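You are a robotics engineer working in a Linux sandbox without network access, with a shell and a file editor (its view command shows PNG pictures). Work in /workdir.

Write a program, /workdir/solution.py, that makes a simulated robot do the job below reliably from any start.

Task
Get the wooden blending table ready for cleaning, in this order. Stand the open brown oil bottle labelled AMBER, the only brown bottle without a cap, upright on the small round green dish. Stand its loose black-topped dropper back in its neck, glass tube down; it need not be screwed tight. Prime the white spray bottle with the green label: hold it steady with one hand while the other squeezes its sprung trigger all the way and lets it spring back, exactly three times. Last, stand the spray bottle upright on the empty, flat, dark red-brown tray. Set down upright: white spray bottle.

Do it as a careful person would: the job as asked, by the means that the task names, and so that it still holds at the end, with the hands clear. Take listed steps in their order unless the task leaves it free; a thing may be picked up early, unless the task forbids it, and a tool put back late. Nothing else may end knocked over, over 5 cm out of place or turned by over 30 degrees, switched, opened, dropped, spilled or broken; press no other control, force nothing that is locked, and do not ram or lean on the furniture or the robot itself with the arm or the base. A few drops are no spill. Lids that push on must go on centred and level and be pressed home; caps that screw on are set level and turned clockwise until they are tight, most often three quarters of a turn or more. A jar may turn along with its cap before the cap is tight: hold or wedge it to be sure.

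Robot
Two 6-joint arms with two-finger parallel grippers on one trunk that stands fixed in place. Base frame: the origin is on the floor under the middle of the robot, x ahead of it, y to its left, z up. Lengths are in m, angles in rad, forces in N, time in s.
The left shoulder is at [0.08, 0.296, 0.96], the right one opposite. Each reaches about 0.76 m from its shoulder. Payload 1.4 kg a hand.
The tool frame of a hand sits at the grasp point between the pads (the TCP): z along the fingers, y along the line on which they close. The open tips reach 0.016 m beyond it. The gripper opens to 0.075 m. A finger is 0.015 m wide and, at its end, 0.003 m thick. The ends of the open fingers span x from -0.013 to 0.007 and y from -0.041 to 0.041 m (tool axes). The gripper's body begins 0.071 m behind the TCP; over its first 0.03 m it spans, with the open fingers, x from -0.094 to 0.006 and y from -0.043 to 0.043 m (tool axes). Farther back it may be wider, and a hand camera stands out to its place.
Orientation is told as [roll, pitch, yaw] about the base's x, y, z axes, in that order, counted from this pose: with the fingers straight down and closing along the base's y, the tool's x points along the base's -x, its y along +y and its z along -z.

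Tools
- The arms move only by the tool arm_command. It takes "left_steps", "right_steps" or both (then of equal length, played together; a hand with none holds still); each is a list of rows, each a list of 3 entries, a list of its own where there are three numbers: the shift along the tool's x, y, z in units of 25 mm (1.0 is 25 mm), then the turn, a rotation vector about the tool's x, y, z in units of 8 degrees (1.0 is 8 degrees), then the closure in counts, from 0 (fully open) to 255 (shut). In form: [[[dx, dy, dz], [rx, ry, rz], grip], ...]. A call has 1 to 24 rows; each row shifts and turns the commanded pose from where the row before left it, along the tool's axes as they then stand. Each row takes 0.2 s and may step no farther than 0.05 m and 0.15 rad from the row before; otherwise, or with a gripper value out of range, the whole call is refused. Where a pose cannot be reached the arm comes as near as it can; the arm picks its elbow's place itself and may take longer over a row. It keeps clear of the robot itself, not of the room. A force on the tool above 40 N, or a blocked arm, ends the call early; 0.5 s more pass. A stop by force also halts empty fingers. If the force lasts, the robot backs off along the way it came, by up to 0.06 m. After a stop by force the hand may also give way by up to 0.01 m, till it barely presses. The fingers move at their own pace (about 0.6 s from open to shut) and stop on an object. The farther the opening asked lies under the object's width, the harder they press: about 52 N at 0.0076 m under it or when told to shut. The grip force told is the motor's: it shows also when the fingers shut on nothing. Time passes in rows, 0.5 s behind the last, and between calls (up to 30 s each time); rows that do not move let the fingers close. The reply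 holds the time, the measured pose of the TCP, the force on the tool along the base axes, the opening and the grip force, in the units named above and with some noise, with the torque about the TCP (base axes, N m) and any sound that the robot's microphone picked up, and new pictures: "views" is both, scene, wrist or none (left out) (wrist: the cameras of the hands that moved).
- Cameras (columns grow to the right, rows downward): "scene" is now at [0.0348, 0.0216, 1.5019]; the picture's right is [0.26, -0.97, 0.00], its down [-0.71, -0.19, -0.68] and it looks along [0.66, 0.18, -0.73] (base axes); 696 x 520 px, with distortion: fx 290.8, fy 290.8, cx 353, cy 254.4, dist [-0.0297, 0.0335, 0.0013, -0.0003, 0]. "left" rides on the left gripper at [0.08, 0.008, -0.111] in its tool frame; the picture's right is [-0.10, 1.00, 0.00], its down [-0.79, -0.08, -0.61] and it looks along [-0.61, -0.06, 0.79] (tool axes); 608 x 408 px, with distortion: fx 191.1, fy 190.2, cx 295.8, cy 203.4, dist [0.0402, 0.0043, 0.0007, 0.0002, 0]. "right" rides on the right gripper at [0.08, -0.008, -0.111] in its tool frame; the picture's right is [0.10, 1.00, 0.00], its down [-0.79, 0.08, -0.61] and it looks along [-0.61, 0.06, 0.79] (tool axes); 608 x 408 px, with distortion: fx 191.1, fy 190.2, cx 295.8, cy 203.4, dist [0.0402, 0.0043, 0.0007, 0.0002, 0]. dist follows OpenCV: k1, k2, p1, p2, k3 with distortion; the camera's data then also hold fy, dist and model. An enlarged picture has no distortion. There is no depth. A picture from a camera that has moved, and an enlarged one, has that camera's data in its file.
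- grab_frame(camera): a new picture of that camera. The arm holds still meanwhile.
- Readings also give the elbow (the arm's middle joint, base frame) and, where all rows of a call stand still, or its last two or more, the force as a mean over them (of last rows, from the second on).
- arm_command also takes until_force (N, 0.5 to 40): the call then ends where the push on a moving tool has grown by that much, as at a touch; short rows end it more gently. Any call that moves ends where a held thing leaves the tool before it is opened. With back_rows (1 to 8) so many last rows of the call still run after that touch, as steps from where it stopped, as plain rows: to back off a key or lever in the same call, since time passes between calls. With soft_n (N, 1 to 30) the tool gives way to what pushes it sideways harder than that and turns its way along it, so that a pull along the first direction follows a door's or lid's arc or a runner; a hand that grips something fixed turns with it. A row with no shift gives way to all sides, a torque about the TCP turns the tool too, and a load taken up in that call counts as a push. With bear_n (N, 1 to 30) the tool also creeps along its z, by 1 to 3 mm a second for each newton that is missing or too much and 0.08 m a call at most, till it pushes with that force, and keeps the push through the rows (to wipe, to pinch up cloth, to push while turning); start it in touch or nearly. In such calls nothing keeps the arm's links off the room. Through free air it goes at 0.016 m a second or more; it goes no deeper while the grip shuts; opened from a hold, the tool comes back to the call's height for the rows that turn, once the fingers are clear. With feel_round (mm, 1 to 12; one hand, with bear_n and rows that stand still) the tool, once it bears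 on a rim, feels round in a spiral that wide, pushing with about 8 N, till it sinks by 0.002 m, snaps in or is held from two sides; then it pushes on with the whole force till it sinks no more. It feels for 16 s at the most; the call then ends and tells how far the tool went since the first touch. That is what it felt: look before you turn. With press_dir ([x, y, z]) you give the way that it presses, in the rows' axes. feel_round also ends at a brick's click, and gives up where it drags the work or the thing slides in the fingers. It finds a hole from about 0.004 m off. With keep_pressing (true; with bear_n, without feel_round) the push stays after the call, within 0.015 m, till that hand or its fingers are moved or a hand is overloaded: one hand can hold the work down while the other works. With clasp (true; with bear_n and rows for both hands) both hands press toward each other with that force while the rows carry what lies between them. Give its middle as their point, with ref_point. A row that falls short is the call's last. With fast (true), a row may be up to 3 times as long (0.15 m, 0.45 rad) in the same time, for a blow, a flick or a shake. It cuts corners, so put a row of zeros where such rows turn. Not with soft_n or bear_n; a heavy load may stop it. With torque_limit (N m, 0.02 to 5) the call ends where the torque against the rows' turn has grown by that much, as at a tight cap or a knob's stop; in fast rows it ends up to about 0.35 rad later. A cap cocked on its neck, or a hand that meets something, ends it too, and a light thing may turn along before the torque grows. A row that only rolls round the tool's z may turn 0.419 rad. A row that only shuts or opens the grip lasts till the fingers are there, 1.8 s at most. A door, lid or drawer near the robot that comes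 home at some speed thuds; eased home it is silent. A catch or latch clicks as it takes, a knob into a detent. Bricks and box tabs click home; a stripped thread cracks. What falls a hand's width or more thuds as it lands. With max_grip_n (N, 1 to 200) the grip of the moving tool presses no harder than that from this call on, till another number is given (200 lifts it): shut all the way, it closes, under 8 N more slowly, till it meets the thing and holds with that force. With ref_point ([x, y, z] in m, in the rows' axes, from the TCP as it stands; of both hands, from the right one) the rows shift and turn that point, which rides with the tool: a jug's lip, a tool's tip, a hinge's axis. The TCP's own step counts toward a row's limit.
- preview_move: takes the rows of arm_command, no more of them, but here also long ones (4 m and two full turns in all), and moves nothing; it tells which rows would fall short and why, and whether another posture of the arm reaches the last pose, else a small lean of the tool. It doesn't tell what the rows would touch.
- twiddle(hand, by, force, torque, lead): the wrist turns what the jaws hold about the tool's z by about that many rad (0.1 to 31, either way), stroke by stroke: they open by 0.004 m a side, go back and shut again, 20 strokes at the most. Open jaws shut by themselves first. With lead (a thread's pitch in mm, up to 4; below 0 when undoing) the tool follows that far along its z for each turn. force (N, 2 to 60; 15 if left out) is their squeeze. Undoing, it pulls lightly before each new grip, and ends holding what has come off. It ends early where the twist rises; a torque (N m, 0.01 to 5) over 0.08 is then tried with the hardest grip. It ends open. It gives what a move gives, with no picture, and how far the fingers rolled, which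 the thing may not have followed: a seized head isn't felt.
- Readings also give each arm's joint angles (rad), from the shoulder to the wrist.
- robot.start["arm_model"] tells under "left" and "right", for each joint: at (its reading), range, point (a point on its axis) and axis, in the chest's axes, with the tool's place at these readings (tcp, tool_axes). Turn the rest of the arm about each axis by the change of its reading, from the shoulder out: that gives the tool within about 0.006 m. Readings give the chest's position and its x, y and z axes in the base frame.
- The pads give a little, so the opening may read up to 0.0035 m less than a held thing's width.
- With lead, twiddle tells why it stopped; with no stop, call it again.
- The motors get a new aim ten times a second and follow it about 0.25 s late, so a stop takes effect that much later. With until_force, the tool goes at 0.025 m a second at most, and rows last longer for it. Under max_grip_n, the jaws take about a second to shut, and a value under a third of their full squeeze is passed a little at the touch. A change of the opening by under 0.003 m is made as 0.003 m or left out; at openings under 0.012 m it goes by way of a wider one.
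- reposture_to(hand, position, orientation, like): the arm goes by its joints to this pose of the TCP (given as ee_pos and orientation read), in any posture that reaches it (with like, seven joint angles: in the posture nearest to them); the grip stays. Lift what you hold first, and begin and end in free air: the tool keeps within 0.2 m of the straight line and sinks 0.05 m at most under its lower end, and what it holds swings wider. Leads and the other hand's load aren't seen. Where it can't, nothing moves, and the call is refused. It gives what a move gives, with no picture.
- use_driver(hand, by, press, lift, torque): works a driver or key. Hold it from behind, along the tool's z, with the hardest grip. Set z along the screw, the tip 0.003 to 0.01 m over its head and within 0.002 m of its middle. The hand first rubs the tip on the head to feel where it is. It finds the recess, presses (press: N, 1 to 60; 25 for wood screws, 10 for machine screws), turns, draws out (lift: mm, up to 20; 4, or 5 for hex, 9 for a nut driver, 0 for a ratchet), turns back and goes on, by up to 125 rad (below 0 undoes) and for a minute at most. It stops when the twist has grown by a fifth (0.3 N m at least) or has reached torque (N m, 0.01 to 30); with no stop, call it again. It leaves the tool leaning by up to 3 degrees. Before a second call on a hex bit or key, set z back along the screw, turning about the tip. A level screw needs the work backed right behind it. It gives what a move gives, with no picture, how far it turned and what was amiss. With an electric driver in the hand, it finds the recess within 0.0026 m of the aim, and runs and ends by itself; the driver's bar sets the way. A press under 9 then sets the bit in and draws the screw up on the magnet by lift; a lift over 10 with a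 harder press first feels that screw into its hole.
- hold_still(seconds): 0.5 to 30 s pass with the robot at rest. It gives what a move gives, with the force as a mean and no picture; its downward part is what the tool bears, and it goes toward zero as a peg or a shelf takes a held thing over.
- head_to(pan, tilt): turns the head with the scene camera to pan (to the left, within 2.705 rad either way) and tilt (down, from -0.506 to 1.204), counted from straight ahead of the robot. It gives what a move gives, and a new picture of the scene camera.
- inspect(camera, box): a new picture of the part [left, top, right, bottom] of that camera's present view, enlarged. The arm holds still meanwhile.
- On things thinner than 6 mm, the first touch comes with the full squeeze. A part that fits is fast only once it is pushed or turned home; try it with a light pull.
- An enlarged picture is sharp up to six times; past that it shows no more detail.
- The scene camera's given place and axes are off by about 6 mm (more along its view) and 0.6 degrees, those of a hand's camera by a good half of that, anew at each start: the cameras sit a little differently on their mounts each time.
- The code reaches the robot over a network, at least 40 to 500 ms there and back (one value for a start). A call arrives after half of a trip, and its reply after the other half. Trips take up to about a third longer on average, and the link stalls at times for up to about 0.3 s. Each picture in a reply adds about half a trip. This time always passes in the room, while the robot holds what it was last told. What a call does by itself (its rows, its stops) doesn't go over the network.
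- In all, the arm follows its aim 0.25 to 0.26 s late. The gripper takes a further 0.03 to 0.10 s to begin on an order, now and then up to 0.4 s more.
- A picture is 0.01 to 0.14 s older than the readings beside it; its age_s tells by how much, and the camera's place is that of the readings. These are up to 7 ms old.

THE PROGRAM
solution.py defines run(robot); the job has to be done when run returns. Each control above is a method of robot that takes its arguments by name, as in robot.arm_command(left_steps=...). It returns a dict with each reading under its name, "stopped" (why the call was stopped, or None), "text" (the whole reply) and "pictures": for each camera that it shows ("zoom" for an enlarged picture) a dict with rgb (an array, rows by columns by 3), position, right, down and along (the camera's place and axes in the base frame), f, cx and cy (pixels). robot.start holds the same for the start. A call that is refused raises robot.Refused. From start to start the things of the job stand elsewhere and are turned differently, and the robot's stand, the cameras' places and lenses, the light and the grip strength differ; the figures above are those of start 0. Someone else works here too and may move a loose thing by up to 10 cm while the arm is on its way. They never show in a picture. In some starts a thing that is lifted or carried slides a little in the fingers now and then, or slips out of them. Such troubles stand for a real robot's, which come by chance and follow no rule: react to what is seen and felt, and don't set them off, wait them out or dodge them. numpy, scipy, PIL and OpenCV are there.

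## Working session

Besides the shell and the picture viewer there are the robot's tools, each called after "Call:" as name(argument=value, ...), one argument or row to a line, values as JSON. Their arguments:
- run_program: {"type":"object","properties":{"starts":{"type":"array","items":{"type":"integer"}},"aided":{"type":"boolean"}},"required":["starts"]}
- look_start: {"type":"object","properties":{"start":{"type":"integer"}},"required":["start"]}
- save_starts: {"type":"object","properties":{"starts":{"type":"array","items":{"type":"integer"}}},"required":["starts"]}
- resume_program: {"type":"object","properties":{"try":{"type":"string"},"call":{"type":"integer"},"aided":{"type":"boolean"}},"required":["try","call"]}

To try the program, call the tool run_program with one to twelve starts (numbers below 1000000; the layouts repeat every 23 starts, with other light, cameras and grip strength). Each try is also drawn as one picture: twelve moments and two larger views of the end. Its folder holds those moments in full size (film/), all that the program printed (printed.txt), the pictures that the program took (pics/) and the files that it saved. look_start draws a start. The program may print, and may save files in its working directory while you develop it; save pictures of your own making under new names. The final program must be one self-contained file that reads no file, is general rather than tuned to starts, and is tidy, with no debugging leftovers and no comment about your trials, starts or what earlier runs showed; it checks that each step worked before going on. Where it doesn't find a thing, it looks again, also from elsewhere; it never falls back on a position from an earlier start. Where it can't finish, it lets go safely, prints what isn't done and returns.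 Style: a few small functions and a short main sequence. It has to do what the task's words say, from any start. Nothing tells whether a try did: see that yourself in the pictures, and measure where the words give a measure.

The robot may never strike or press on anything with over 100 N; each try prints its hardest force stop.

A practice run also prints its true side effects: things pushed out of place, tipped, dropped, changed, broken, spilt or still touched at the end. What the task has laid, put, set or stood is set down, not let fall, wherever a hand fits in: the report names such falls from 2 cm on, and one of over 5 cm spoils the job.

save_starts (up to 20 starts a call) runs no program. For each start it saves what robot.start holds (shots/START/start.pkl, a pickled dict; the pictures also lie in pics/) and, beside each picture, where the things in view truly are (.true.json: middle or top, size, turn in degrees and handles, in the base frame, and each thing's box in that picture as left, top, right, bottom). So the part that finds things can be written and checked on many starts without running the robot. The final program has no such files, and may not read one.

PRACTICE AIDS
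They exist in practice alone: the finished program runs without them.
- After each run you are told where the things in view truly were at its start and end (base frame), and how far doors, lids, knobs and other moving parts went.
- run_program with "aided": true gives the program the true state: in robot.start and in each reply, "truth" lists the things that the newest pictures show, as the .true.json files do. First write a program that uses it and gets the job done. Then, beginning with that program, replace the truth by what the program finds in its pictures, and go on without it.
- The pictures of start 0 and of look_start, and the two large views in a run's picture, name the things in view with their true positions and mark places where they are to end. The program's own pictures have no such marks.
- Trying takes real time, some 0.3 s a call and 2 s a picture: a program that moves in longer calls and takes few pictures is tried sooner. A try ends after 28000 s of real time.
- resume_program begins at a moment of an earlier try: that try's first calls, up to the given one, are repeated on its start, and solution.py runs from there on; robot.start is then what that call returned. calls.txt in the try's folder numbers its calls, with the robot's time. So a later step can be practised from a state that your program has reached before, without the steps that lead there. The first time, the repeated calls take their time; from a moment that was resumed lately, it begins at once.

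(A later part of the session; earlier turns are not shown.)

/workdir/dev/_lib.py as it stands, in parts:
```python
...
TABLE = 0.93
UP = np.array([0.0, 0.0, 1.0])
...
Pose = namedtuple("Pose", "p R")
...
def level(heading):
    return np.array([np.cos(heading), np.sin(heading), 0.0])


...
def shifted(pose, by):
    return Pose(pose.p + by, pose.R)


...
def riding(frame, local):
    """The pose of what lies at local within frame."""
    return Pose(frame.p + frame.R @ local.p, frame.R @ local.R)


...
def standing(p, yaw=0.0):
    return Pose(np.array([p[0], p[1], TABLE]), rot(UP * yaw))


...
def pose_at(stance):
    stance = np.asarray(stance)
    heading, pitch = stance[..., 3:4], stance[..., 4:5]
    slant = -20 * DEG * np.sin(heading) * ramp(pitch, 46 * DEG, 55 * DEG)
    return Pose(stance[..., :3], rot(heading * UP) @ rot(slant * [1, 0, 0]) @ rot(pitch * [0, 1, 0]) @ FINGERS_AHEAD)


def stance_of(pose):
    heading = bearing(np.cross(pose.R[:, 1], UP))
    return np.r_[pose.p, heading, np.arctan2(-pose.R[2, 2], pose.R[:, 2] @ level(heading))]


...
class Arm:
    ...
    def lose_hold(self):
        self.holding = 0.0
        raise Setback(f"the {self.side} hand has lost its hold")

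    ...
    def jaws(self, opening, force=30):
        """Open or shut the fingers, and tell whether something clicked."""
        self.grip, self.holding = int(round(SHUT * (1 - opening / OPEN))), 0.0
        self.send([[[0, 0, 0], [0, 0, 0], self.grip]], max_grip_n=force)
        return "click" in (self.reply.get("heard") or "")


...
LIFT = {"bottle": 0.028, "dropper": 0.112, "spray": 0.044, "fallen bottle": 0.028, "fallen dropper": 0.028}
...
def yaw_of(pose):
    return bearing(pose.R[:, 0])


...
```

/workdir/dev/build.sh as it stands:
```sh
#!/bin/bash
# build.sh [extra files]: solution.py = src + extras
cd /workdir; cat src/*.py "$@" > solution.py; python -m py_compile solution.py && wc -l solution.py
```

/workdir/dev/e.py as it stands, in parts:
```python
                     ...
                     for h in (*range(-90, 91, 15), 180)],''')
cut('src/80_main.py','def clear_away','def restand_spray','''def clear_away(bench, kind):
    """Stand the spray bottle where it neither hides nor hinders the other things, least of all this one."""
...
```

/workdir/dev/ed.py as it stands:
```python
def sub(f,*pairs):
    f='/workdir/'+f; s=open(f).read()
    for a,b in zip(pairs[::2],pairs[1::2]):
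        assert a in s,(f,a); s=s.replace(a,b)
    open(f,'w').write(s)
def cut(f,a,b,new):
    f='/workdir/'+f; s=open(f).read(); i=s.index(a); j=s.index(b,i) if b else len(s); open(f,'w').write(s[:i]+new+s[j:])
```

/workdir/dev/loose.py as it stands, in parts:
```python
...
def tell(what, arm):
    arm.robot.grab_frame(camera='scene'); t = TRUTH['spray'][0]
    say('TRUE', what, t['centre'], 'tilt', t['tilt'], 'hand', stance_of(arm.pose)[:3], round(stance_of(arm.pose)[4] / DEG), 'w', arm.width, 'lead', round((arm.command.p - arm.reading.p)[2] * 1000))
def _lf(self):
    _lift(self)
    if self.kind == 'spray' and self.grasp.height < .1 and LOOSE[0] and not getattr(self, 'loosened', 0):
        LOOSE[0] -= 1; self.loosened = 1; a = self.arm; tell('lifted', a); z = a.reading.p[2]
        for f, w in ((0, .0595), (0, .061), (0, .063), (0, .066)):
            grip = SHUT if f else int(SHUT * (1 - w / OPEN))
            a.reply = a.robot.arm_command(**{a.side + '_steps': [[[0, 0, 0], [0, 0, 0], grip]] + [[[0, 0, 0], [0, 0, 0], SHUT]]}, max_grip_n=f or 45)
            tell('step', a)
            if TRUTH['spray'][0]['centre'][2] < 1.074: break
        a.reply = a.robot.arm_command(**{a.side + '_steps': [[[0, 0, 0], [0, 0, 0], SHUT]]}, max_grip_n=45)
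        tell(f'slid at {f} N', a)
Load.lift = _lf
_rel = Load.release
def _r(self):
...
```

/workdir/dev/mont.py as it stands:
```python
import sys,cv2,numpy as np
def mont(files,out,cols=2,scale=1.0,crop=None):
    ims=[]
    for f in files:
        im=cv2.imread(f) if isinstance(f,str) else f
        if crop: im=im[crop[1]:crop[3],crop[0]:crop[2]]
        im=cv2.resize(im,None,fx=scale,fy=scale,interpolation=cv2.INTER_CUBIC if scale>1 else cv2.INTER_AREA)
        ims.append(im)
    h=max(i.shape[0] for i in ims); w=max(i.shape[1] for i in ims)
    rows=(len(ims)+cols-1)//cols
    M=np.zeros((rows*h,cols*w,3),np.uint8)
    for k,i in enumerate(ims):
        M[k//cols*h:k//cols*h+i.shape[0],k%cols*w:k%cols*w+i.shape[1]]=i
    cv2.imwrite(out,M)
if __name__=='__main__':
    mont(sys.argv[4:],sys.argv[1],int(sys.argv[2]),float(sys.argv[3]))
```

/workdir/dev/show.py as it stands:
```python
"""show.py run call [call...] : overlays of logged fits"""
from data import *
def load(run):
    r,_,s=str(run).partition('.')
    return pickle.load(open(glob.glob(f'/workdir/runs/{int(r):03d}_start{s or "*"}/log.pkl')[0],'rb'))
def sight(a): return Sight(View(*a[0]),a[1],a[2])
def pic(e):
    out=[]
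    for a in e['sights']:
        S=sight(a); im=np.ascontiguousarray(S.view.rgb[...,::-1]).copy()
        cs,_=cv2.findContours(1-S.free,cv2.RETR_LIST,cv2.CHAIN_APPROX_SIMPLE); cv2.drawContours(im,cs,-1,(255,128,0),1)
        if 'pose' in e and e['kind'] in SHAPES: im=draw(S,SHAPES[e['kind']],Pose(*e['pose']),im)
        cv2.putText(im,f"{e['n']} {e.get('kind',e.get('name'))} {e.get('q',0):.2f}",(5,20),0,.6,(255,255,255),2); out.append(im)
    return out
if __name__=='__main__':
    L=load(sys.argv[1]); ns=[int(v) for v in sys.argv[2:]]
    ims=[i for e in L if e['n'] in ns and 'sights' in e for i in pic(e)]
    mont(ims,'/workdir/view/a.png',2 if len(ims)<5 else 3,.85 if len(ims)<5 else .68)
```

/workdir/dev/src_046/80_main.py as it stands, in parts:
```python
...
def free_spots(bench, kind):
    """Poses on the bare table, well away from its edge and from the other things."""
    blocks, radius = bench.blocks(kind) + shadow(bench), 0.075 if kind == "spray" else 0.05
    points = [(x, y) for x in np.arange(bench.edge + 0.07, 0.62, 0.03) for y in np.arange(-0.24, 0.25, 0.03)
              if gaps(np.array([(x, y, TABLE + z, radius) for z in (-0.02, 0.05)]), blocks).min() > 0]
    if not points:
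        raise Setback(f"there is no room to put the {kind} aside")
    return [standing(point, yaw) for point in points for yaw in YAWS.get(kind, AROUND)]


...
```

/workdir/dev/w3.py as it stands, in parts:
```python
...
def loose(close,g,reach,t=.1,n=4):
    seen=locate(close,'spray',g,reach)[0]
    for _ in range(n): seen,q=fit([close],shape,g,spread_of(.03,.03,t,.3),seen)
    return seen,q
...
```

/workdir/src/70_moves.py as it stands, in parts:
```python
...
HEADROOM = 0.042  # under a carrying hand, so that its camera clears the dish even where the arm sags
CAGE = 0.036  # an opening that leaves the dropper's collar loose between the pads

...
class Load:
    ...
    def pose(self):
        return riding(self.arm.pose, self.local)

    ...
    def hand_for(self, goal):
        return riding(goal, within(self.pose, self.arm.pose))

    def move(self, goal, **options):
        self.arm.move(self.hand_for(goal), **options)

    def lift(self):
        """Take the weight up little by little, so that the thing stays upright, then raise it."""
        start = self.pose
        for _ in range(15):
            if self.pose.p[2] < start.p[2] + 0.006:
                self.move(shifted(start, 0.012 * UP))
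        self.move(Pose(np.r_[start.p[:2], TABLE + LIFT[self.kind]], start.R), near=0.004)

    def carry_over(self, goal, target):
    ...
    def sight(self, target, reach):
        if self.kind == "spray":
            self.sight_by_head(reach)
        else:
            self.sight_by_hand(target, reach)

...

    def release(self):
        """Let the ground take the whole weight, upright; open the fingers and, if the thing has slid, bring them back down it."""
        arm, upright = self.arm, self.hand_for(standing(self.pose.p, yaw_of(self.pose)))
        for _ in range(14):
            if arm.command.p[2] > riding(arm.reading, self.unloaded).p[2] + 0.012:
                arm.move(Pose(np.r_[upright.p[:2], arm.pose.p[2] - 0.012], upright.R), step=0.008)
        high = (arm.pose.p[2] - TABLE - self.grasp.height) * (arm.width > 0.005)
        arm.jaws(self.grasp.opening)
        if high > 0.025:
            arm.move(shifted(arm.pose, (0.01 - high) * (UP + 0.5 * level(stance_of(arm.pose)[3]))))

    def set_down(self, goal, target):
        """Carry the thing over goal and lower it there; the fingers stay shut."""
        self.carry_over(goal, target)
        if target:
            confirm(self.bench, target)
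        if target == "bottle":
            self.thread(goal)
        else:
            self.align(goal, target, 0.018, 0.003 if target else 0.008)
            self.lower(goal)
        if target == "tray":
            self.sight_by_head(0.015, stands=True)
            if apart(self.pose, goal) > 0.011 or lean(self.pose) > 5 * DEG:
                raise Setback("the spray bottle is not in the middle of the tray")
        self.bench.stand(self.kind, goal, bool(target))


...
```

Call:
resume_program(
  try="048_start7006",
  call=256,
  aided=true,
)

```text
start 7006: the program ran to its end; ended at 452 s after 155 calls; force stops 0; side effects: none; picture: runs/059_start7006/film.png
truly, at the start (base frame, m): dropper bottle middle [0.679, 0.155, 0.977], turned 9.0 degrees; card dish middle [0.5, 0.196, 0.935], turned -73.0 degrees; dropper cap middle [0.57, 0.3, 0.985], turned -90.0 degrees; trigger bottle of glass cleaner middle [0.522, 0.052, 1.065], turned -63.0 degrees; spray bottle trigger middle [0.505, 0.085, 1.155], turned to -0.0 degrees (shut 0.0, open 20.0); card tray middle [0.468, -0.155, 0.936], turned -30.0 degrees; dropper bottle middle [0.712, 0.257, 0.977], turned -43.0 degrees; dropper bottle middle [0.718, 0.306, 0.977], turned -133.0 degrees; dropper bottle middle [0.718, 0.359, 0.977], turned 72.0 degrees; dropper bottle middle [0.677, 0.501, 0.977], turned -126.0 degrees; dropper cap middle [0.712, 0.257, 1.004], turned -43.0 degrees; dropper cap middle [0.718, 0.306, 1.004], turned -133.0 degrees; dropper cap middle [0.718, 0.359, 1.004], turned 72.0 degrees; blotter stand middle [0.74, -0.25, 0.95], turned -90.0 degrees; dropper cap middle [0.677, 0.501, 1.004], turned -126.0 degrees
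truly, at the end (base frame, m): dropper bottle middle [0.505, 0.188, 0.981], turned 15.0 degrees; card dish middle [0.5, 0.196, 0.935], turned -73.0 degrees; dropper cap middle [0.505, 0.188, 1.01], turned -84.0 degrees; trigger bottle of glass cleaner middle [0.464, -0.158, 1.071], turned -30.0 degrees; spray bottle trigger middle [0.433, -0.139, 1.161], turned to -0.0 degrees (shut 0.0, open 20.0); card tray middle [0.468, -0.155, 0.936], turned -30.0 degrees
truly, parts that move: spray bottle trigger turns from 0 (shut) to 20 (open) degrees: -0 at the start, -0 to -0 on the way, -0 at the end
the spray bottle is not in the middle of the tray
Done.
```

```bash
cd /workdir; grep -E "TRUE|EST|PLAN|SETBACK" $(ls -d runs/* | tail -1)/log.txt | cut -c1-150
```

```text
#21 t304 PLAN spray -> tray left z0.065 p20 h321->330 [0.449 0.034] [ 0.466 -0.152]
#48 t338 TRUE lifted [0.443, 0.039, 1.093] tilt 3 hand [0.443 0.04  1.044] 19 w 0.0551 lead 85
#50 t339 TRUE step [0.443, 0.038, 1.094] tilt 4 hand [0.442 0.039 1.044] 19 w 0.0551 lead 85
#52 t341 TRUE step [0.443, 0.038, 1.094] tilt 4 hand [0.442 0.039 1.045] 19 w 0.0551 lead 84
#54 t343 TRUE step [0.444, 0.037, 1.09] tilt 8 hand [0.442 0.038 1.046] 19 w 0.0551 lead 83
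#56 t345 TRUE step [0.444, 0.037, 1.089] tilt 9 hand [0.442 0.038 1.046] 19 w 0.0547 lead 83
#58 t346 TRUE slid at 0 N [0.444, 0.037, 1.089] tilt 9 hand [0.442 0.038 1.046] 19 w 0.0547 lead 83
#99 t389 SETBACK the spray bottle is not in the middle of the tray
#141 t432 TRUE before release [0.465, -0.155, 1.071] tilt 1 hand [ 0.456 -0.146  1.031] 10 w 0.0547 lead -6
#141 t432 EST [ 0.464 -0.155  0.935] 1 slid 32
#142 t432 TRUE before opening [0.465, -0.155, 1.071] tilt 1 hand [ 0.456 -0.146  1.031] 10 w 0.0547 lead -6
#145 t437 TRUE released [0.464, -0.158, 1.071] tilt 0 hand [ 0.449 -0.141  1.005] 9 w 0.0748 lead -6
```

```bash
cd /workdir
python - <<'E'
import sys; sys.path.insert(0,'dev')
from ed import *
sub('src/70_moves.py',"""        self.move(Pose(np.r_[start.p[:2], TABLE + LIFT[self.kind]], start.R), near=0.004)
""","""        for _ in range(5):
            if abs(self.sunk) > 0.004:
                self.move(Pose(np.r_[start.p[:2], TABLE + LIFT[self.kind]], start.R))
""")
sub('dev/loose.py',"""        tell(f'slid at {f} N', a)
""","""        tell(f'slid at {f} N', a)
        a.move(shifted(a.pose, -.022 * UP)); tell('down', a); self.sight(None, .03); a.lose_hold()
""")
E
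dev/build.sh dev/hook.py dev/res.py dev/loose.py
```

```text
1783 solution.py
```

Call:
resume_program(
  try="048_start7006",
  call=256,
  aided=true,
)

```text
start 7006: the program ran to its end; ended at 562 s after 246 calls; force stops 3, the hardest at 40 N; side effects: none; picture: runs/060_start7006/film.png
truly, at the start (base frame, m): dropper bottle middle [0.679, 0.155, 0.977], turned 9.0 degrees; card dish middle [0.5, 0.196, 0.935], turned -73.0 degrees; dropper cap middle [0.57, 0.3, 0.985], turned -90.0 degrees; trigger bottle of glass cleaner middle [0.522, 0.052, 1.065], turned -63.0 degrees; spray bottle trigger middle [0.505, 0.085, 1.155], turned to -0.0 degrees (shut 0.0, open 20.0); card tray middle [0.468, -0.155, 0.936], turned -30.0 degrees; dropper bottle middle [0.712, 0.257, 0.977], turned -43.0 degrees; dropper bottle middle [0.718, 0.306, 0.977], turned -133.0 degrees; dropper bottle middle [0.718, 0.359, 0.977], turned 72.0 degrees; dropper bottle middle [0.677, 0.501, 0.977], turned -126.0 degrees; dropper cap middle [0.712, 0.257, 1.004], turned -43.0 degrees; dropper cap middle [0.718, 0.306, 1.004], turned -133.0 degrees; dropper cap middle [0.718, 0.359, 1.004], turned 72.0 degrees; blotter stand middle [0.74, -0.25, 0.95], turned -90.0 degrees; dropper cap middle [0.677, 0.501, 1.004], turned -126.0 degrees
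truly, at the end (base frame, m): dropper bottle middle [0.505, 0.188, 0.981], turned 15.0 degrees; card dish middle [0.5, 0.196, 0.935], turned -73.0 degrees; dropper cap middle [0.505, 0.188, 1.01], turned -84.0 degrees; trigger bottle of glass cleaner middle [0.461, -0.152, 1.071], turned -29.0 degrees; spray bottle trigger middle [0.429, -0.135, 1.161], turned to -0.0 degrees (shut 0.0, open 20.0); card tray middle [0.468, -0.155, 0.936], turned -30.0 degrees
truly, parts that move: spray bottle trigger turns from 0 (shut) to 20 (open) degrees: -0 at the start, -0 to -0 on the way, -0 at the end
the left hand has lost its hold
the left hand has lost its hold
the left hand has lost its hold
Done.
```

```bash
cd /workdir; grep -E "TRUE|EST|PLAN|SETBACK" $(ls -d runs/* | tail -1)/log.txt | grep -v "TRUE step" | cut -c1-150 | head -40
```

```text
#21 t304 PLAN spray -> tray left z0.065 p20 h321->330 [0.449 0.034] [ 0.466 -0.152]
#45 t335 TRUE lifted [0.453, 0.03, 1.103] tilt 1 hand [0.447 0.037 1.038] 20 w 0.0564 lead 86
#49 t338 TRUE slid at 0 N [0.444, 0.041, 1.071] tilt 12 hand [0.443 0.039 1.03 ] 22 w 0.0558 lead 94
#51 t340 TRUE down [0.444, 0.041, 1.07] tilt 8 hand [0.446 0.038 1.028] 19 w 0.0558 lead 75
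#53 t340 SETBACK the left hand has lost its hold
#54 t340 TRUE before release [0.444, 0.041, 1.07] tilt 8 hand [0.444 0.053 1.028] 19 w 0.0558 lead 75
#54 t340 EST [0.442 0.049 0.922] 8 slid 38
#61 t351 TRUE before opening [0.426, 0.046, 1.065] tilt 0 hand [0.432 0.057 1.022] 9 w 0.0558 lead 10
#64 t354 TRUE released [0.428, 0.046, 1.065] tilt 0 hand [0.408 0.073 0.943] 21 w 0.0745 lead 14
#73 t363 PLAN spray -> tray left z0.065 p20 h324->330 [0.43  0.046] [ 0.467 -0.152]
#97 t394 TRUE lifted [0.427, 0.046, 1.106] tilt 1 hand [0.42  0.054 1.038] 20 w 0.0564 lead 83
#101 t396 TRUE slid at 0 N [0.413, 0.056, 1.071] tilt 12 hand [0.416 0.055 1.03 ] 23 w 0.0551 lead 91
#103 t398 TRUE down [0.414, 0.055, 1.069] tilt 7 hand [0.419 0.053 1.028] 18 w 0.0551 lead 72
#105 t398 SETBACK the left hand has lost its hold
#106 t398 TRUE before release [0.414, 0.055, 1.069] tilt 7 hand [0.416 0.07  1.027] 19 w 0.0551 lead 72
#106 t398 EST [0.418 0.068 0.922] 7 slid 40
#113 t409 TRUE before opening [0.401, 0.062, 1.065] tilt 0 hand [0.408 0.076 1.021] 9 w 0.0551 lead 6
#116 t412 TRUE released [0.403, 0.061, 1.065] tilt 0 hand [0.383 0.092 0.943] 22 w 0.0751 lead 14
#125 t421 PLAN spray -> tray left z0.065 p20 h325->330 [0.405 0.061] [ 0.466 -0.152]
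#150 t454 TRUE lifted [0.402, 0.061, 1.107] tilt 2 hand [0.397 0.066 1.041] 20 w 0.0564 lead 81
#154 t458 TRUE slid at 0 N [0.386, 0.071, 1.068] tilt 5 hand [0.389 0.071 1.023] 25 w 0.0554 lead 98
#156 t459 TRUE down [0.386, 0.071, 1.065] tilt 1 hand [0.393 0.069 1.02 ] 21 w 0.0551 lead 80
#158 t459 SETBACK the left hand has lost its hold
#159 t459 TRUE before release [0.386, 0.071, 1.065] tilt 1 hand [0.392 0.082 1.024] 20 w 0.0551 lead 80
#159 t459 EST [0.396 0.075 0.915] 2 slid 43
#166 t469 TRUE before opening [0.386, 0.071, 1.065] tilt 0 hand [0.391 0.082 1.022] 15 w 0.0554 lead 11
#169 t472 TRUE released [0.388, 0.07, 1.065] tilt 0 hand [0.365 0.1   0.952] 27 w 0.0751 lead 10
#178 t481 PLAN spray -> tray left z0.065 p20 h326->330 [0.39 0.07] [ 0.466 -0.152]
#233 t544 TRUE before release [0.461, -0.152, 1.071] tilt 0 hand [ 0.452 -0.145  1.006] 22 w 0.0564 lead -4
#233 t544 EST [ 0.46  -0.15   0.935] 1 slid 4
#234 t544 TRUE before opening [0.461, -0.152, 1.071] tilt 0 hand [ 0.452 -0.145  1.006] 22 w 0.0564 lead -4
#236 t547 TRUE released [0.461, -0.152, 1.071] tilt 0 hand [ 0.455 -0.147  1.011] 21 w 0.0751 lead -9
```

```bash
cd /workdir/dev; cat v8.py; python v8.py 60 45 68 left; grep TEXT ../runs/060*/log.txt
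```

```text
"""v8.py RUN a b side: command minus reading, relative to call a"""
from show import *
a,b,side=int(sys.argv[2]),int(sys.argv[3]),sys.argv[4]; C=None
for e in load(sys.argv[1]):
    if e['what']=='cmd' and a<=e['n']<=b and e['side']==side:
        r=e['r']; R=Rotation.from_euler('xyz',r[side+'_orientation']).as_matrix()@FINGERS_DOWN; P=Pose(np.array(r[side+'_ee_pos']),R)
        if C is None: C=P
        else:
            for d,w,g in e['rows']: C=Pose(C.p+C.R@np.array(d)*.025,C.R@rot(np.array(w)*8*DEG))
        st=stance_of(P)
        print(e['n'],len(e['rows']),st[:3],(st[3:]/DEG).round(1),'slack',((C.p-P.p)*1000).round(1),(rotvec(P.R.T@C.R)/DEG).round(1),'F',r[side+'_force'],r[side+'_width'])
46 2 [0.46 0.04 1.01] [-39.5  27.3] slack [0. 0. 0.] [0. 0. 0.] F [3.9, -1.4, 0.1] 0.0558
48 1 [0.461 0.041 1.01 ] [-39.3  27.3] slack [-0.6 -0.8  0.1] [0.1 0.  0.1] F [0.0, 0.2, -0.2] 0.0558
50 3 [0.464 0.039 1.007] [-39.5  23.6] slack [ -9.9   4.8 -18. ] [ 0.2  3.8 -0.5] F [1.3, -0.4, 1.6] 0.0558
55 8 [0.453 0.043 1.004] [-39.9  14.4] slack [-14.5   6.9 -21.5] [ 0.4  5.4 -0.2] F [5.0, -4.1, 1.1] 0.0558
56 3 [0.452 0.043 1.003] [-40.   14.1] slack [-16.    9.  -32.5] [ 0.2  7.2 -0.5] F [3.3, -1.7, 4.2] 0.0558
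57 3 [0.452 0.044 1.002] [-39.5  14.3] slack [-17.5  10.3 -43.1] [ 0.3  8.9 -0.3] F [-1.3, 1.2, 5.7] 0.0558
58 3 [0.454 0.042 1.001] [-39.4  13.7] slack [-20.8  13.1 -54.3] [ 0.6 11.2 -0.2] F [-3.6, 3.5, 6.3] 0.0558
59 3 [0.455 0.041 1.   ] [-39.7  13.5] slack [-25.1  16.9 -65.3] [ 0.7 13.6 -0.4] F [-6.5, 5.5, 6.3] 0.0558
60 3 [0.456 0.042 1.   ] [-39.6  13.6] slack [-30.6  20.  -75.8] [ 0.9 15.9 -0.6] F [-5.8, 2.5, 7.7] 0.0558
62 1 [0.442 0.05  0.953] [-39.9  22.5] slack [-16.3  11.7 -28.8] [0.2 7.1 0.3] F [-1.1, 1.1, 2.7] 0.0745
63 2 [0.428 0.06  0.923] [-40.1  26. ] slack [-10.7   8.8 -13.9] [-0.1  3.6  0.5] F [1.7, -0.6, 2.0] 0.0745
65 1 [0.428 0.06  0.922] [-40.1  26. ] slack [-10.6   8.8 -13.7] [-0.1  3.6  0.5] F [0.3, -1.1, 1.8] 0.0745
66 11 [0.361 0.119 0.977] [-39.6  26. ] slack [-10.3   6.4  -6.7] [0.5 3.6 0. ] F [0.9, -3.3, 1.7] 0.0745
67 15 [0.261 0.379 1.144] [30.  42.5] slack [-1.1  1.   9.1] [-2.3  1.2  1.9] F [-1.3, 0.5, -5.9] 0.0745
#46 t336 TEXT None stopped in row 2 (left hand): the force on the tool passed its limit at 40 N (the readings are from after the stop); the commanded pose is now the measured one
#98 t395 TEXT None stopped in row 2 (left hand): the force on the tool passed its limit at 40 N (the readings are from after the stop); the commanded pose is now the measured one
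#151 t456 TEXT None stopped in row 1 (left hand): the force on the tool passed its limit at 40 N (the readings are from after the stop); the commanded pose is now the measured one
```

```bash
cd /workdir; python - <<'E'
import sys; sys.path.insert(0,'dev')
from ed import *
sub('dev/loose.py',"((0, .0595), (0, .061), (0, .063), (0, .066))","[(0, w) for w in (.058, .0583, .0586, .059, .0593, .0596, .06, .061, .062, .064)]",
 "            tell('step', a)\n            if TRUTH['spray'][0]['centre'][2] < 1.074: break",
 "            if a.reply['stopped']: a.command = a.reading\n            tell('step', a)\n            if TRUTH['spray'][0]['centre'][2] < 1.09: break")
sub('src/70_moves.py','''        """Let the ground take the whole weight, upright; open the fingers and, if the thing has slid, bring them back down it."""
        arm, upright = self.arm, self.hand_for(standing(self.pose.p, yaw_of(self.pose)))
''','''        """Let the ground take the whole weight, upright; open the fingers and, if the thing has slid, bring them back down it."""
        arm, foot = self.arm, self.pose.p
        upright = self.hand_for(standing([max(foot[0], self.bench.edge + INSET), foot[1]], yaw_of(self.pose)))
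''',"CAGE = 0.036","INSET = 0.07  # how far from the table's edge a thing is stood down\nCAGE = 0.036")
sub('src/80_main.py',"bench.edge + 0.07","bench.edge + INSET")
E
dev/build.sh dev/hook.py dev/res.py dev/loose.py
```

```text
1786 solution.py
```

Call:
resume_program(
  try="048_start7006",
  call=256,
  aided=true,
)

```text
start 7006: the program ran to its end; ended at 582 s after 260 calls; force stops 0; side effects: spray trigger is still touched; picture: runs/061_start7006/film.png
truly, at the start (base frame, m): dropper bottle middle [0.679, 0.155, 0.977], turned 9.0 degrees; card dish middle [0.5, 0.196, 0.935], turned -73.0 degrees; dropper cap middle [0.57, 0.3, 0.985], turned -90.0 degrees; trigger bottle of glass cleaner middle [0.522, 0.052, 1.065], turned -63.0 degrees; spray bottle trigger middle [0.505, 0.085, 1.155], turned to -0.0 degrees (shut 0.0, open 20.0); card tray middle [0.468, -0.155, 0.936], turned -30.0 degrees; dropper bottle middle [0.712, 0.257, 0.977], turned -43.0 degrees; dropper bottle middle [0.718, 0.306, 0.977], turned -133.0 degrees; dropper bottle middle [0.718, 0.359, 0.977], turned 72.0 degrees; dropper bottle middle [0.677, 0.501, 0.977], turned -126.0 degrees; dropper cap middle [0.712, 0.257, 1.004], turned -43.0 degrees; dropper cap middle [0.718, 0.306, 1.004], turned -133.0 degrees; dropper cap middle [0.718, 0.359, 1.004], turned 72.0 degrees; blotter stand middle [0.74, -0.25, 0.95], turned -90.0 degrees; dropper cap middle [0.677, 0.501, 1.004], turned -126.0 degrees
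truly, at the end (base frame, m): dropper bottle middle [0.505, 0.188, 0.981], turned 15.0 degrees; card dish middle [0.5, 0.196, 0.935], turned -73.0 degrees; dropper cap middle [0.505, 0.188, 1.01], turned -84.0 degrees; trigger bottle of glass cleaner middle [0.251, 0.406, 1.202], turned 30.0 degrees; card tray middle [0.468, -0.155, 0.936], turned -30.0 degrees
truly, parts that move: spray bottle trigger turns from 0 (shut) to 20 (open) degrees: -0 at the start, -0 to -0 on the way, -0 at the end
the left hand has lost its hold
the spray is not to be seen
the spray is not to be seen
the spray is not to be seen
the spray is not to be seen
Not done: stand the spray bottle on the tray
```

```bash
cd /workdir; grep -E "TRUE|EST|PLAN|SETBACK|TEXT" $(ls -d runs/* | tail -1)/log.txt | grep -v "TRUE step" | cut -c1-130 | head -40
```

```text
#21 t304 PLAN spray -> tray left z0.065 p20 h321->330 [0.449 0.034] [ 0.466 -0.152]
#51 t340 TRUE lifted [0.446, 0.034, 1.106] tilt 2 hand [0.441 0.04  1.039] 20 w 0.0564 lead 89
#73 t361 TRUE slid at 0 N [0.441, 0.035, 1.095] tilt 3 hand [0.441 0.038 1.043] 20 w 0.0551 lead 85
#75 t362 TRUE down [0.439, 0.037, 1.083] tilt 2 hand [0.439 0.04  1.03 ] 19 w 0.0551 lead 77
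#77 t362 SETBACK the left hand has lost its hold
#78 t362 TRUE before release [0.439, 0.037, 1.083] tilt 2 hand [0.438 0.048 1.028] 20 w 0.0551 lead 77
#78 t362 EST [0.442 0.043 0.94 ] 3 slid 23
#86 t374 TRUE before opening [0.447, 0.041, 1.067] tilt 4 hand [0.45  0.049 1.011] 14 w 0.0551 lead 10
#88 t376 TRUE released [0.447, 0.041, 1.067] tilt 3 hand [0.45  0.049 1.011] 15 w 0.0751 lead 10
#131 t432 SETBACK the spray is not to be seen
#171 t480 SETBACK the spray is not to be seen
#210 t526 SETBACK the spray is not to be seen
#250 t574 SETBACK the spray is not to be seen
```

```bash
cd /workdir; cd dev; python v8.py 61 79 92 left | cut -c1-140; cd ..; sed -n '336,350p' runs/061_start7006/calls.txt | awk '{printf "%s:%s:%s ", $1,$2,substr($4,1,4)}'; head -3 runs/061_start7006/calls.txt; cat > dev/probe2.py <<'E'
import numpy as np
def run(robot):
    robot.inspect(camera='scene',box=[290,205,406,292])
    print(robot.start['left_ee_pos'], robot.start['left_orientation'])
    try:
        robot.reposture_to(hand='right',position=[0.36,-0.16,1.19],orientation=[0,-1.45,0.95])
        r=robot.grab_frame(camera='right'); P=r['pictures']['right']
        d=np.array([.42,.065,1.13])-P['position']; u=P['cx']+P['f']*(d@P['right'])/(d@P['along']); v=P['cy']+P['f']*(d@P['down'])/(d@P['along'])
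        robot.inspect(camera='right',box=[int(u-75),int(v-50),int(u+75),int(v+50)])
    except Exception as e: print(e)
E
cp dev/probe2.py solution.py
```

```text
79 4 [0.471 0.038 1.009] [-38.8  20.6] slack [0. 0. 0.] [0. 0. 0.] F [2.6, -2.8, 0.0] 0.0551
80 3 [0.471 0.039 1.   ] [-38.9  20.7] slack [-1.2  1.4 -2.4] [ 0.1  0.5 -0. ] F [0.0, -0.4, -0.4] 0.0551
81 3 [0.476 0.036 1.   ] [-38.8  19.1] slack [ -6.9   5.2 -14.9] [ 0.2  2.6 -0.2] F [-0.8, -0.1, 0.4] 0.0551
82 3 [0.476 0.036 1.   ] [-39.2  18.6] slack [-12.3   8.8 -25.7] [ 0.1  5.3 -0.6] F [-0.8, -0.3, 0.6] 0.0551
83 3 [0.476 0.036 1.   ] [-39.1  18.7] slack [-17.5  12.2 -36.1] [ 0.1  7.9 -1. ] F [-1.6, 0.1, 0.5] 0.0551
84 3 [0.475 0.036 1.   ] [-39.2  18.9] slack [-22.3  15.6 -46.5] [-0.1 10.2 -1.4] F [-0.1, 0.2, 1.3] 0.0551
85 3 [0.476 0.037 1.   ] [-39.2  19. ] slack [-27.3  18.6 -57.1] [-0.2 12.4 -1.9] F [-1.1, 0.9, -0.3] 0.0551
87 1 [0.475 0.036 0.999] [-39.2  19.2] slack [-27.1  18.8 -56.6] [-0.2 12.3 -1.8] F [-1.0, 0.0, -0.7] 0.0751
89 1 [0.475 0.036 0.999] [-39.2  19.2] slack [-27.2  18.8 -56.6] [-0.2 12.3 -1.8] F [-0.9, 1.3, -0.2] 0.0751
90 11 [0.39  0.105 1.002] [-37.9  29. ] slack [-2.6  2.5 11.3] [-0.1  2.5  0.4] F [2.9, -2.8, -6.0] 0.0751
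91 15 [0.238 0.384 1.11 ] [32.7 47. ] slack [21.2  3.1 53.4] [-7.1 -2.2  9.5] F [-2.5, 0.1, -13.1] 0.0751
336:367.3:arm_ 337:368.6:arm_ 338:369.9:arm_ 339:371.3:arm_ 340:372.6:arm_ 341:374.0:arm_ 342:374.2:grab 343:375.5:arm_ 344:375.7:grab 345:376.8:arm_ 346:379.7:arm_ 347:383.6:arm_ 348:384.8:head 349:385.3:insp 350:386.2:insp 1 4.2 s arm_command
2 8.1 s arm_command
3 9.4 s head_to
```

Call:
resume_program(
  try="061_start7006",
  call=345,
  aided=true,
)

```text
start 7006: the program ran to its end; ended at 379 s after 4 calls; force stops 0; side effects: spray trigger is still touched; picture: runs/062_start7006/film.png
truly, at the start (base frame, m): dropper bottle middle [0.679, 0.155, 0.977], turned 9.0 degrees; card dish middle [0.5, 0.196, 0.935], turned -73.0 degrees; dropper cap middle [0.57, 0.3, 0.985], turned -90.0 degrees; trigger bottle of glass cleaner middle [0.522, 0.052, 1.065], turned -63.0 degrees; spray bottle trigger middle [0.505, 0.085, 1.155], turned to -0.0 degrees (shut 0.0, open 20.0); card tray middle [0.468, -0.155, 0.936], turned -30.0 degrees; dropper bottle middle [0.712, 0.257, 0.977], turned -43.0 degrees; dropper bottle middle [0.718, 0.306, 0.977], turned -133.0 degrees; dropper bottle middle [0.718, 0.359, 0.977], turned 72.0 degrees; dropper bottle middle [0.677, 0.501, 0.977], turned -126.0 degrees; dropper cap middle [0.712, 0.257, 1.004], turned -43.0 degrees; dropper cap middle [0.718, 0.306, 1.004], turned -133.0 degrees; dropper cap middle [0.718, 0.359, 1.004], turned 72.0 degrees; blotter stand middle [0.74, -0.25, 0.95], turned -90.0 degrees; dropper cap middle [0.677, 0.501, 1.004], turned -126.0 degrees
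truly, at the end (base frame, m): dropper bottle middle [0.505, 0.188, 0.981], turned 15.0 degrees; card dish middle [0.5, 0.196, 0.935], turned -73.0 degrees; dropper cap middle [0.505, 0.188, 1.01], turned -84.0 degrees; trigger bottle of glass cleaner middle [0.447, 0.041, 1.067], turned -40.0 degrees; spray bottle trigger middle [0.415, 0.068, 1.155], turned to -0.0 degrees (shut 0.0, open 20.0); card tray middle [0.468, -0.155, 0.936], turned -30.0 degrees; dropper cap middle [0.712, 0.257, 1.004], turned -43.0 degrees; dropper bottle middle [0.712, 0.257, 0.977], turned -43.0 degrees; dropper cap middle [0.83, 0.087, 1.004], turned 162.0 degrees; dropper cap middle [0.718, 0.306, 1.004], turned -133.0 degrees; dropper bottle middle [0.816, 0.149, 0.994], turned -145.0 degrees; dropper bottle middle [0.83, 0.087, 0.977], turned 162.0 degrees; dropper bottle middle [0.718, 0.306, 0.977], turned -133.0 degrees; dropper bottle middle [0.816, 0.2, 0.994], turned 146.0 degrees; blotter stand middle [0.74, -0.25, 0.95], turned -90.0 degrees; dropper cap middle [0.718, 0.359, 1.004], turned 72.0 degrees
truly, parts that move: spray bottle trigger turns from 0 (shut) to 20 (open) degrees: -0 at the start, -0 to -0 on the way, -0 at the end
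[0.4756, 0.0364, 0.9989] [-0.03, -1.236, -0.656]
```

```bash
cd /workdir; dev/build.sh; P=$(ls -d runs/* | tail -1)/pics; ls $P | grep png; python dev/mont.py view/a.png 2 1.0 $(ls $P/*zoom.png | tail -2)
```

```text
1591 solution.py
389_zoom.png
391_right.png
392_zoom.png
```

View /workdir/view/a.png

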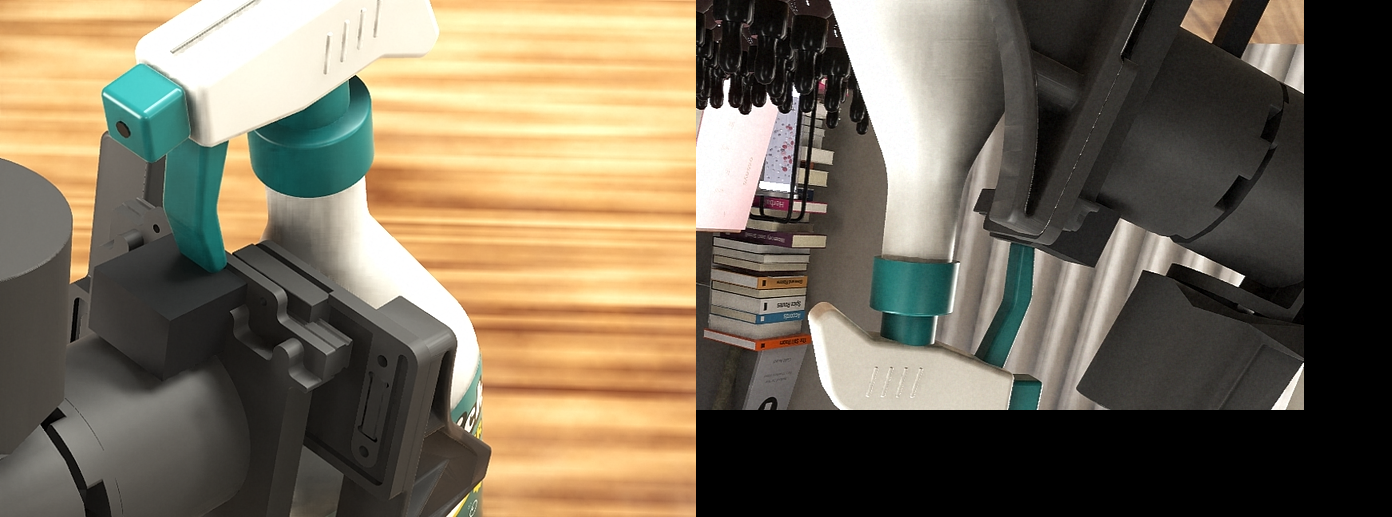

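```bash
cd /workdir; python - <<'E'
import sys; sys.path.insert(0,'dev')
from ed import *
cut('src/70_moves.py',"    def release(self):","    def set_down(",'''    def release(self):
        """Let the ground take the whole weight, upright and clear of the table's edge, and open the fingers."""
        arm, foot, inmost = self.arm, self.pose.p, min(self.source.p[0], self.bench.edge + INSET)
        upright = self.hand_for(standing([max(foot[0], inmost), foot[1]], yaw_of(self.pose)))
        for _ in range(14):
            if arm.command.p[2] > riding(arm.reading, self.unloaded).p[2] + 0.012:
                arm.move(Pose(np.r_[upright.p[:2], arm.pose.p[2] - 0.012], upright.R), step=0.008)
        held = arm.width > 0.005
        arm.jaws(self.grasp.opening)
        if held and self.kind == "spray":
            self.duck()

    def duck(self):
        """If the spray bottle has slid, bring the open hand back down it, or it would hook the head as it draws back."""
        *tcp, heading, pitch = stance_of(self.arm.pose)
        high = tcp[2] - TABLE - self.grasp.height - 0.004
        if high > 0.006:
            back = 0.5 * high + 0.1 * max(self.grasp.pitch - pitch, 0)
            self.arm.move(pose_at(np.r_[tcp - high * UP - back * level(heading), heading, self.grasp.pitch]), near=0.004)

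''')
E
dev/build.sh dev/hook.py dev/res.py dev/loose.py
```

```text
1794 solution.py
```

Call:
resume_program(
  try="048_start7006",
  call=256,
  aided=true,
)

```text
start 7006: the program ran to its end; ended at 566 s after 235 calls; force stops 0; side effects: spray is still touched; spray trigger is still touched; picture: runs/063_start7006/film.png
truly, at the start (base frame, m): dropper bottle middle [0.679, 0.155, 0.977], turned 9.0 degrees; card dish middle [0.5, 0.196, 0.935], turned -73.0 degrees; dropper cap middle [0.57, 0.3, 0.985], turned -90.0 degrees; trigger bottle of glass cleaner middle [0.522, 0.052, 1.065], turned -63.0 degrees; spray bottle trigger middle [0.505, 0.085, 1.155], turned to -0.0 degrees (shut 0.0, open 20.0); card tray middle [0.468, -0.155, 0.936], turned -30.0 degrees; dropper bottle middle [0.712, 0.257, 0.977], turned -43.0 degrees; dropper bottle middle [0.718, 0.306, 0.977], turned -133.0 degrees; dropper bottle middle [0.718, 0.359, 0.977], turned 72.0 degrees; dropper bottle middle [0.677, 0.501, 0.977], turned -126.0 degrees; dropper cap middle [0.712, 0.257, 1.004], turned -43.0 degrees; dropper cap middle [0.718, 0.306, 1.004], turned -133.0 degrees; dropper cap middle [0.718, 0.359, 1.004], turned 72.0 degrees; blotter stand middle [0.74, -0.25, 0.95], turned -90.0 degrees; dropper cap middle [0.677, 0.501, 1.004], turned -126.0 degrees
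truly, at the end (base frame, m): dropper bottle middle [0.505, 0.188, 0.981], turned 15.0 degrees; card dish middle [0.5, 0.196, 0.935], turned -73.0 degrees; dropper cap middle [0.505, 0.188, 1.01], turned -84.0 degrees; trigger bottle of glass cleaner middle [0.254, 0.396, 1.198], turned 7.0 degrees; card tray middle [0.468, -0.155, 0.936], turned -30.0 degrees
truly, parts that move: spray bottle trigger turns from 0 (shut) to 20 (open) degrees: -0 at the start, -0 to -0 on the way, -0 at the end
the left hand has lost its hold
the left hand has lost its hold
the spray is not to be seen
the spray is not to be seen
the spray is not to be seen
Not done: stand the spray bottle on the tray
```

```bash
cd /workdir; grep -E "TRUE|EST|PLAN|SETBACK|TEXT" $(ls -d runs/* | tail -1)/log.txt | grep -vE "TRUE (step|lifted|down)|lost its" | cut -c1-130 | head -40
```

```text
#21 t304 PLAN spray -> tray left z0.065 p20 h321->330 [0.449 0.034] [ 0.466 -0.152]
#52 t341 TRUE slid at 0 N [0.441, 0.039, 1.082] tilt 11 hand [0.439 0.04  1.042] 19 w 0.0551 lead 73
#57 t342 TRUE before release [0.438, 0.041, 1.071] tilt 10 hand [0.436 0.057 1.029] 19 w 0.0551 lead 63
#57 t342 EST [0.435 0.057 0.925] 10 slid 38
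#63 t353 TRUE before opening [0.432, 0.053, 1.066] tilt 1 hand [0.437 0.067 1.024] 6 w 0.0547 lead 9
#68 t359 TRUE released [0.434, 0.051, 1.065] tilt 0 hand [0.411 0.092 1.   ] 20 w 0.0748 lead -2
#77 t368 PLAN spray -> tray left z0.065 p20 h321->330 [0.436 0.052] [ 0.466 -0.151]
#105 t403 TRUE slid at 0 N [0.415, 0.069, 1.073] tilt 19 hand [0.438 0.053 1.095] 11 w 0.035 lead 32
#107 t405 TRUE before release [0.416, 0.067, 1.073] tilt 20 hand [0.44  0.05  1.095] 7 w 0.035 lead 10
#107 t405 EST [0.461 0.038 1.031] 12 slid 0
#108 t405 TRUE before opening [0.416, 0.067, 1.073] tilt 20 hand [0.44  0.05  1.095] 7 w 0.035 lead 10
#113 t412 TRUE released [0.368, 0.086, 1.064] tilt 7 hand [0.382 0.093 0.999] 20 w 0.0751 lead -9
#154 t468 SETBACK the spray is not to be seen
#189 t512 SETBACK the spray is not to be seen
#225 t558 SETBACK the spray is not to be seen
```

```bash
cd /workdir; dev/build.sh; cd dev; cat sim.py; (time python sim.py 'range(23)' '[0]') 2>&1 | cut -c1-170
```

```text
1599 solution.py
"""kinematic dry run of the planning flow: sim.py first last [seeds]"""
from data import *
import _lib as M, time, io, contextlib, os
from multiprocessing import Pool
import warnings; warnings.simplefilter('ignore')
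class Fake:
    def __init__(s,start): s.start=start; s.r={k:v for k,v in start.items() if k!='pictures'}; s.r['stopped']=None
    def arm_command(s,**k):
        side='left' if 'left_steps' in k else 'right'; r=s.r=dict(s.r)
        p=np.array(r[side+'_ee_pos']); R=Rotation.from_euler('xyz',r[side+'_orientation']).as_matrix()@FINGERS_DOWN
        for d,t,g in k[side+'_steps']: p=p+R@np.array(d)*.025; R=R@rot(np.array(t)*8*DEG)
        r[side+'_ee_pos']=p; r[side+'_orientation']=Rotation.from_matrix(R@FINGERS_DOWN).as_euler('xyz')
        arm=B.arms[side=='right']; r[side+'_width']=arm.grasp.width if g==255 else OPEN*(1-g/255); return r
def layout(s):
    f=f'/workdir/dev/lay{s}.pkl'
    if not os.path.exists(f):
        d,T=shot(s); T={('bottle' if k=='amber' else k):standing(p,y) for k,(p,y) in T.items()}
        V=View(d['pictures']['scene']); S=Sight(V,wood_colour(V)[0]); e=front_edge(S)
        pickle.dump(({k:tuple(v) for k,v in T.items()},e,clutter(S,e,T)),open(f,'wb'))
    T,e,c=pickle.load(open(f,'rb')); dx,dy=T['dropper'][0][:2]
    c=[(max(b[0],dx+.15+(.085 if b[1]>dy-.06 else .13)),*b[1:]) for b in c]
    return {k:Pose(*v) for k,v in T.items()},e,c
RAD=dict(bottle=.03,dropper=.03,dish=.045,tray=.095,spray=.06)
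def trial(a):
    global B
    s,seed=a; rng=np.random.default_rng(1000*s+seed); T,edge,clut=layout(s); d,_=shot(s); V=View(d['pictures']['scene']); log=[]
    FK=os.environ.get('FALL'); o=np.array(eval(os.environ.get('OFF','0,0'))+(0,))/1000
    T={k:shifted(v,o) for k,v in T.items()}; edge+=o[0]; clut=[(b[0]+o[0],b[1]+o[1],*b[2:]) for b in clut]
    if FK:
        src=T.pop(FK)
        for _ in range(1000):
            u=rng.random(); q=standing(src.p*u+(1-u)*T['dish'].p+rng.normal(size=3)*.05,rng.uniform(0,6.28))
            balls=np.c_[place(q,LOADS[FALLEN[FK]][:,:3]),LOADS[FALLEN[FK]][:,3]]
            if q.p[0]>edge+.05 and gaps(balls,clut+[b for k in T for b in blocks_of(k,shifted(T[k],.03*UP*(k in('dish','tray'))))]).min()>.003: break
        T[FALLEN[FK]]=q; log.append(f'[{q.p[:2].round(2)} {yaw_of(q)/DEG:.0f}]')
        if FK=='dropper': T['bottle']=shifted(T['dish'],.004*UP)
    elif seed:
        for _ in range(100):
            k=['bottle','dropper','dish','tray','spray'][rng.integers(5)]; q=shifted(T[k],level(rng.uniform(0,7))*rng.uniform(.04,.1))
            if q.p[0]>edge+RAD[k] and all(apart(q,T[o])>RAD[k]+RAD[o]+.01 for o in T if o!=k) and gaps(np.array([[*q.p[:2],TABLE+.05,RAD[k]]]),clut)[0]>.01 and min(np.hypot(q.p[0]-.08,q.p[1]-y) for y in(.3,-.3))<.68:
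                T[k]=q; log.append(f'[{k} moved]'); break
    def hidden(k):
        free=uncovered(V,[place(T['spray'],c) for _,c in SHAPES['spray']])
        return k!='spray' and np.hypot(*T['spray'].p[:2])<np.hypot(*T[k].p[:2]) and sample(free,V.pixels(cloud_of(k,T[k]))).mean()<.55
    def survey(b,kinds=THINGS):
        b.seen={k for k in T if k.split()[-1] in kinds and not hidden(k)}; b.things.update({k:T[k] for k in b.seen}); b.edge,b.clutter=edge,clut
    def init(b,robot):
        global B; B=b; binit(b,robot)
    def carry(b,plan,target=None):
        if plan: log.append(f"{plan.kind}>{target or plan.goal.p[:2].round(2)}:{plan.arm.side[0]}{'n' if plan.grasp.height>.1 else ''}")
        ocarry(b,plan,target); p=b.things[plan.kind]
        T[plan.kind]=Pose(p.p+rng.normal(size=3)*[.003,.003,0]*(target is None),rot(UP*rng.normal()*.03)@p.R)
    def search(b,k): log.append('search '+k); k=k if k in T else FALLEN[k]; b.things[k]=T[k]
    def stand_up(b,plan,kind,target):
        log.append(f'UP:{plan.arm.side[0]}'); ostand(b,plan,kind,target); del T[plan.kind]; T[kind]=b.things[kind]
        if FK: raise StopIteration
    def lay(b,plan):
        log.append(f'lay>{plan.goal.p[:2].round(2)}:{plan.arm.side[0]}{plan.grasp.pitch/DEG:.0f}'); olay(b,plan); p=plan.goal
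        T[plan.kind]=Pose(p.p+rng.normal(size=3)*[.008,.008,0],rot(UP*rng.normal()*.08)@p.R)
    M.stand_up=stand_up; M.lay_nearer=lay
    def prime(b):
        oprime(b)
        if b.strokes==3: log.append('prime')
    def settle(b,*a): b.seated=True
    M.Bench.survey=survey; M.Bench.__init__=init; M.carry=carry; M.search=search; M.settle=settle; M.STEPS[2]=(*M.STEPS[2][:2],prime); M.TURNS=6 if FK else 12
    out=io.StringIO(); t=time.time()
    with contextlib.redirect_stdout(out):
        try: M.run(Fake(d))
        except StopIteration: print('Done.')
    out=out.getvalue().strip().split('\n')
    return out[-1]=='Done.',len([l for l in log if '>' in l]),f"{s}/{seed} {time.time()-t:.0f}s {' '.join(log)} {sorted(set(out[:-1])) or ''} {'' if out[-1]=='Done.' else 'FAIL'}"
binit=M.Bench.__init__; ocarry=M.carry; ostand=M.stand_up; olay=M.lay_nearer; oprime=M.prime
M.Camera.zoom=M.Camera.find_mount=M.confirm=M.sight_in=M.Load.sight=M.Load.sight_by_head=M.Bench.gauge=lambda *a,**k:None
if __name__=='__main__':
    ss=eval(sys.argv[1]); seeds=eval(sys.argv[2]); R=[]
    with Pool(2) as p:
        for r in p.imap(trial,[(s,k) for s in ss for k in seeds]):
            R.append(r)
            if len(sys.argv)>3 or not r[0] or r[1]>5 or "'" in r[2]: print(r[2],flush=True)
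    print('ok',sum(r[0] for r in R),'of',len(R),'mean carries',np.mean([r[1] for r in R]),'neck',np.mean([r[2].count(':ln')+r[2].count(':rn') for r in R]))
ok 23 of 23 mean carries 3.9130434782608696 neck 0.8695652173913043

real	1m47.784s
user	3m19.305s
sys	0m3.029s
```

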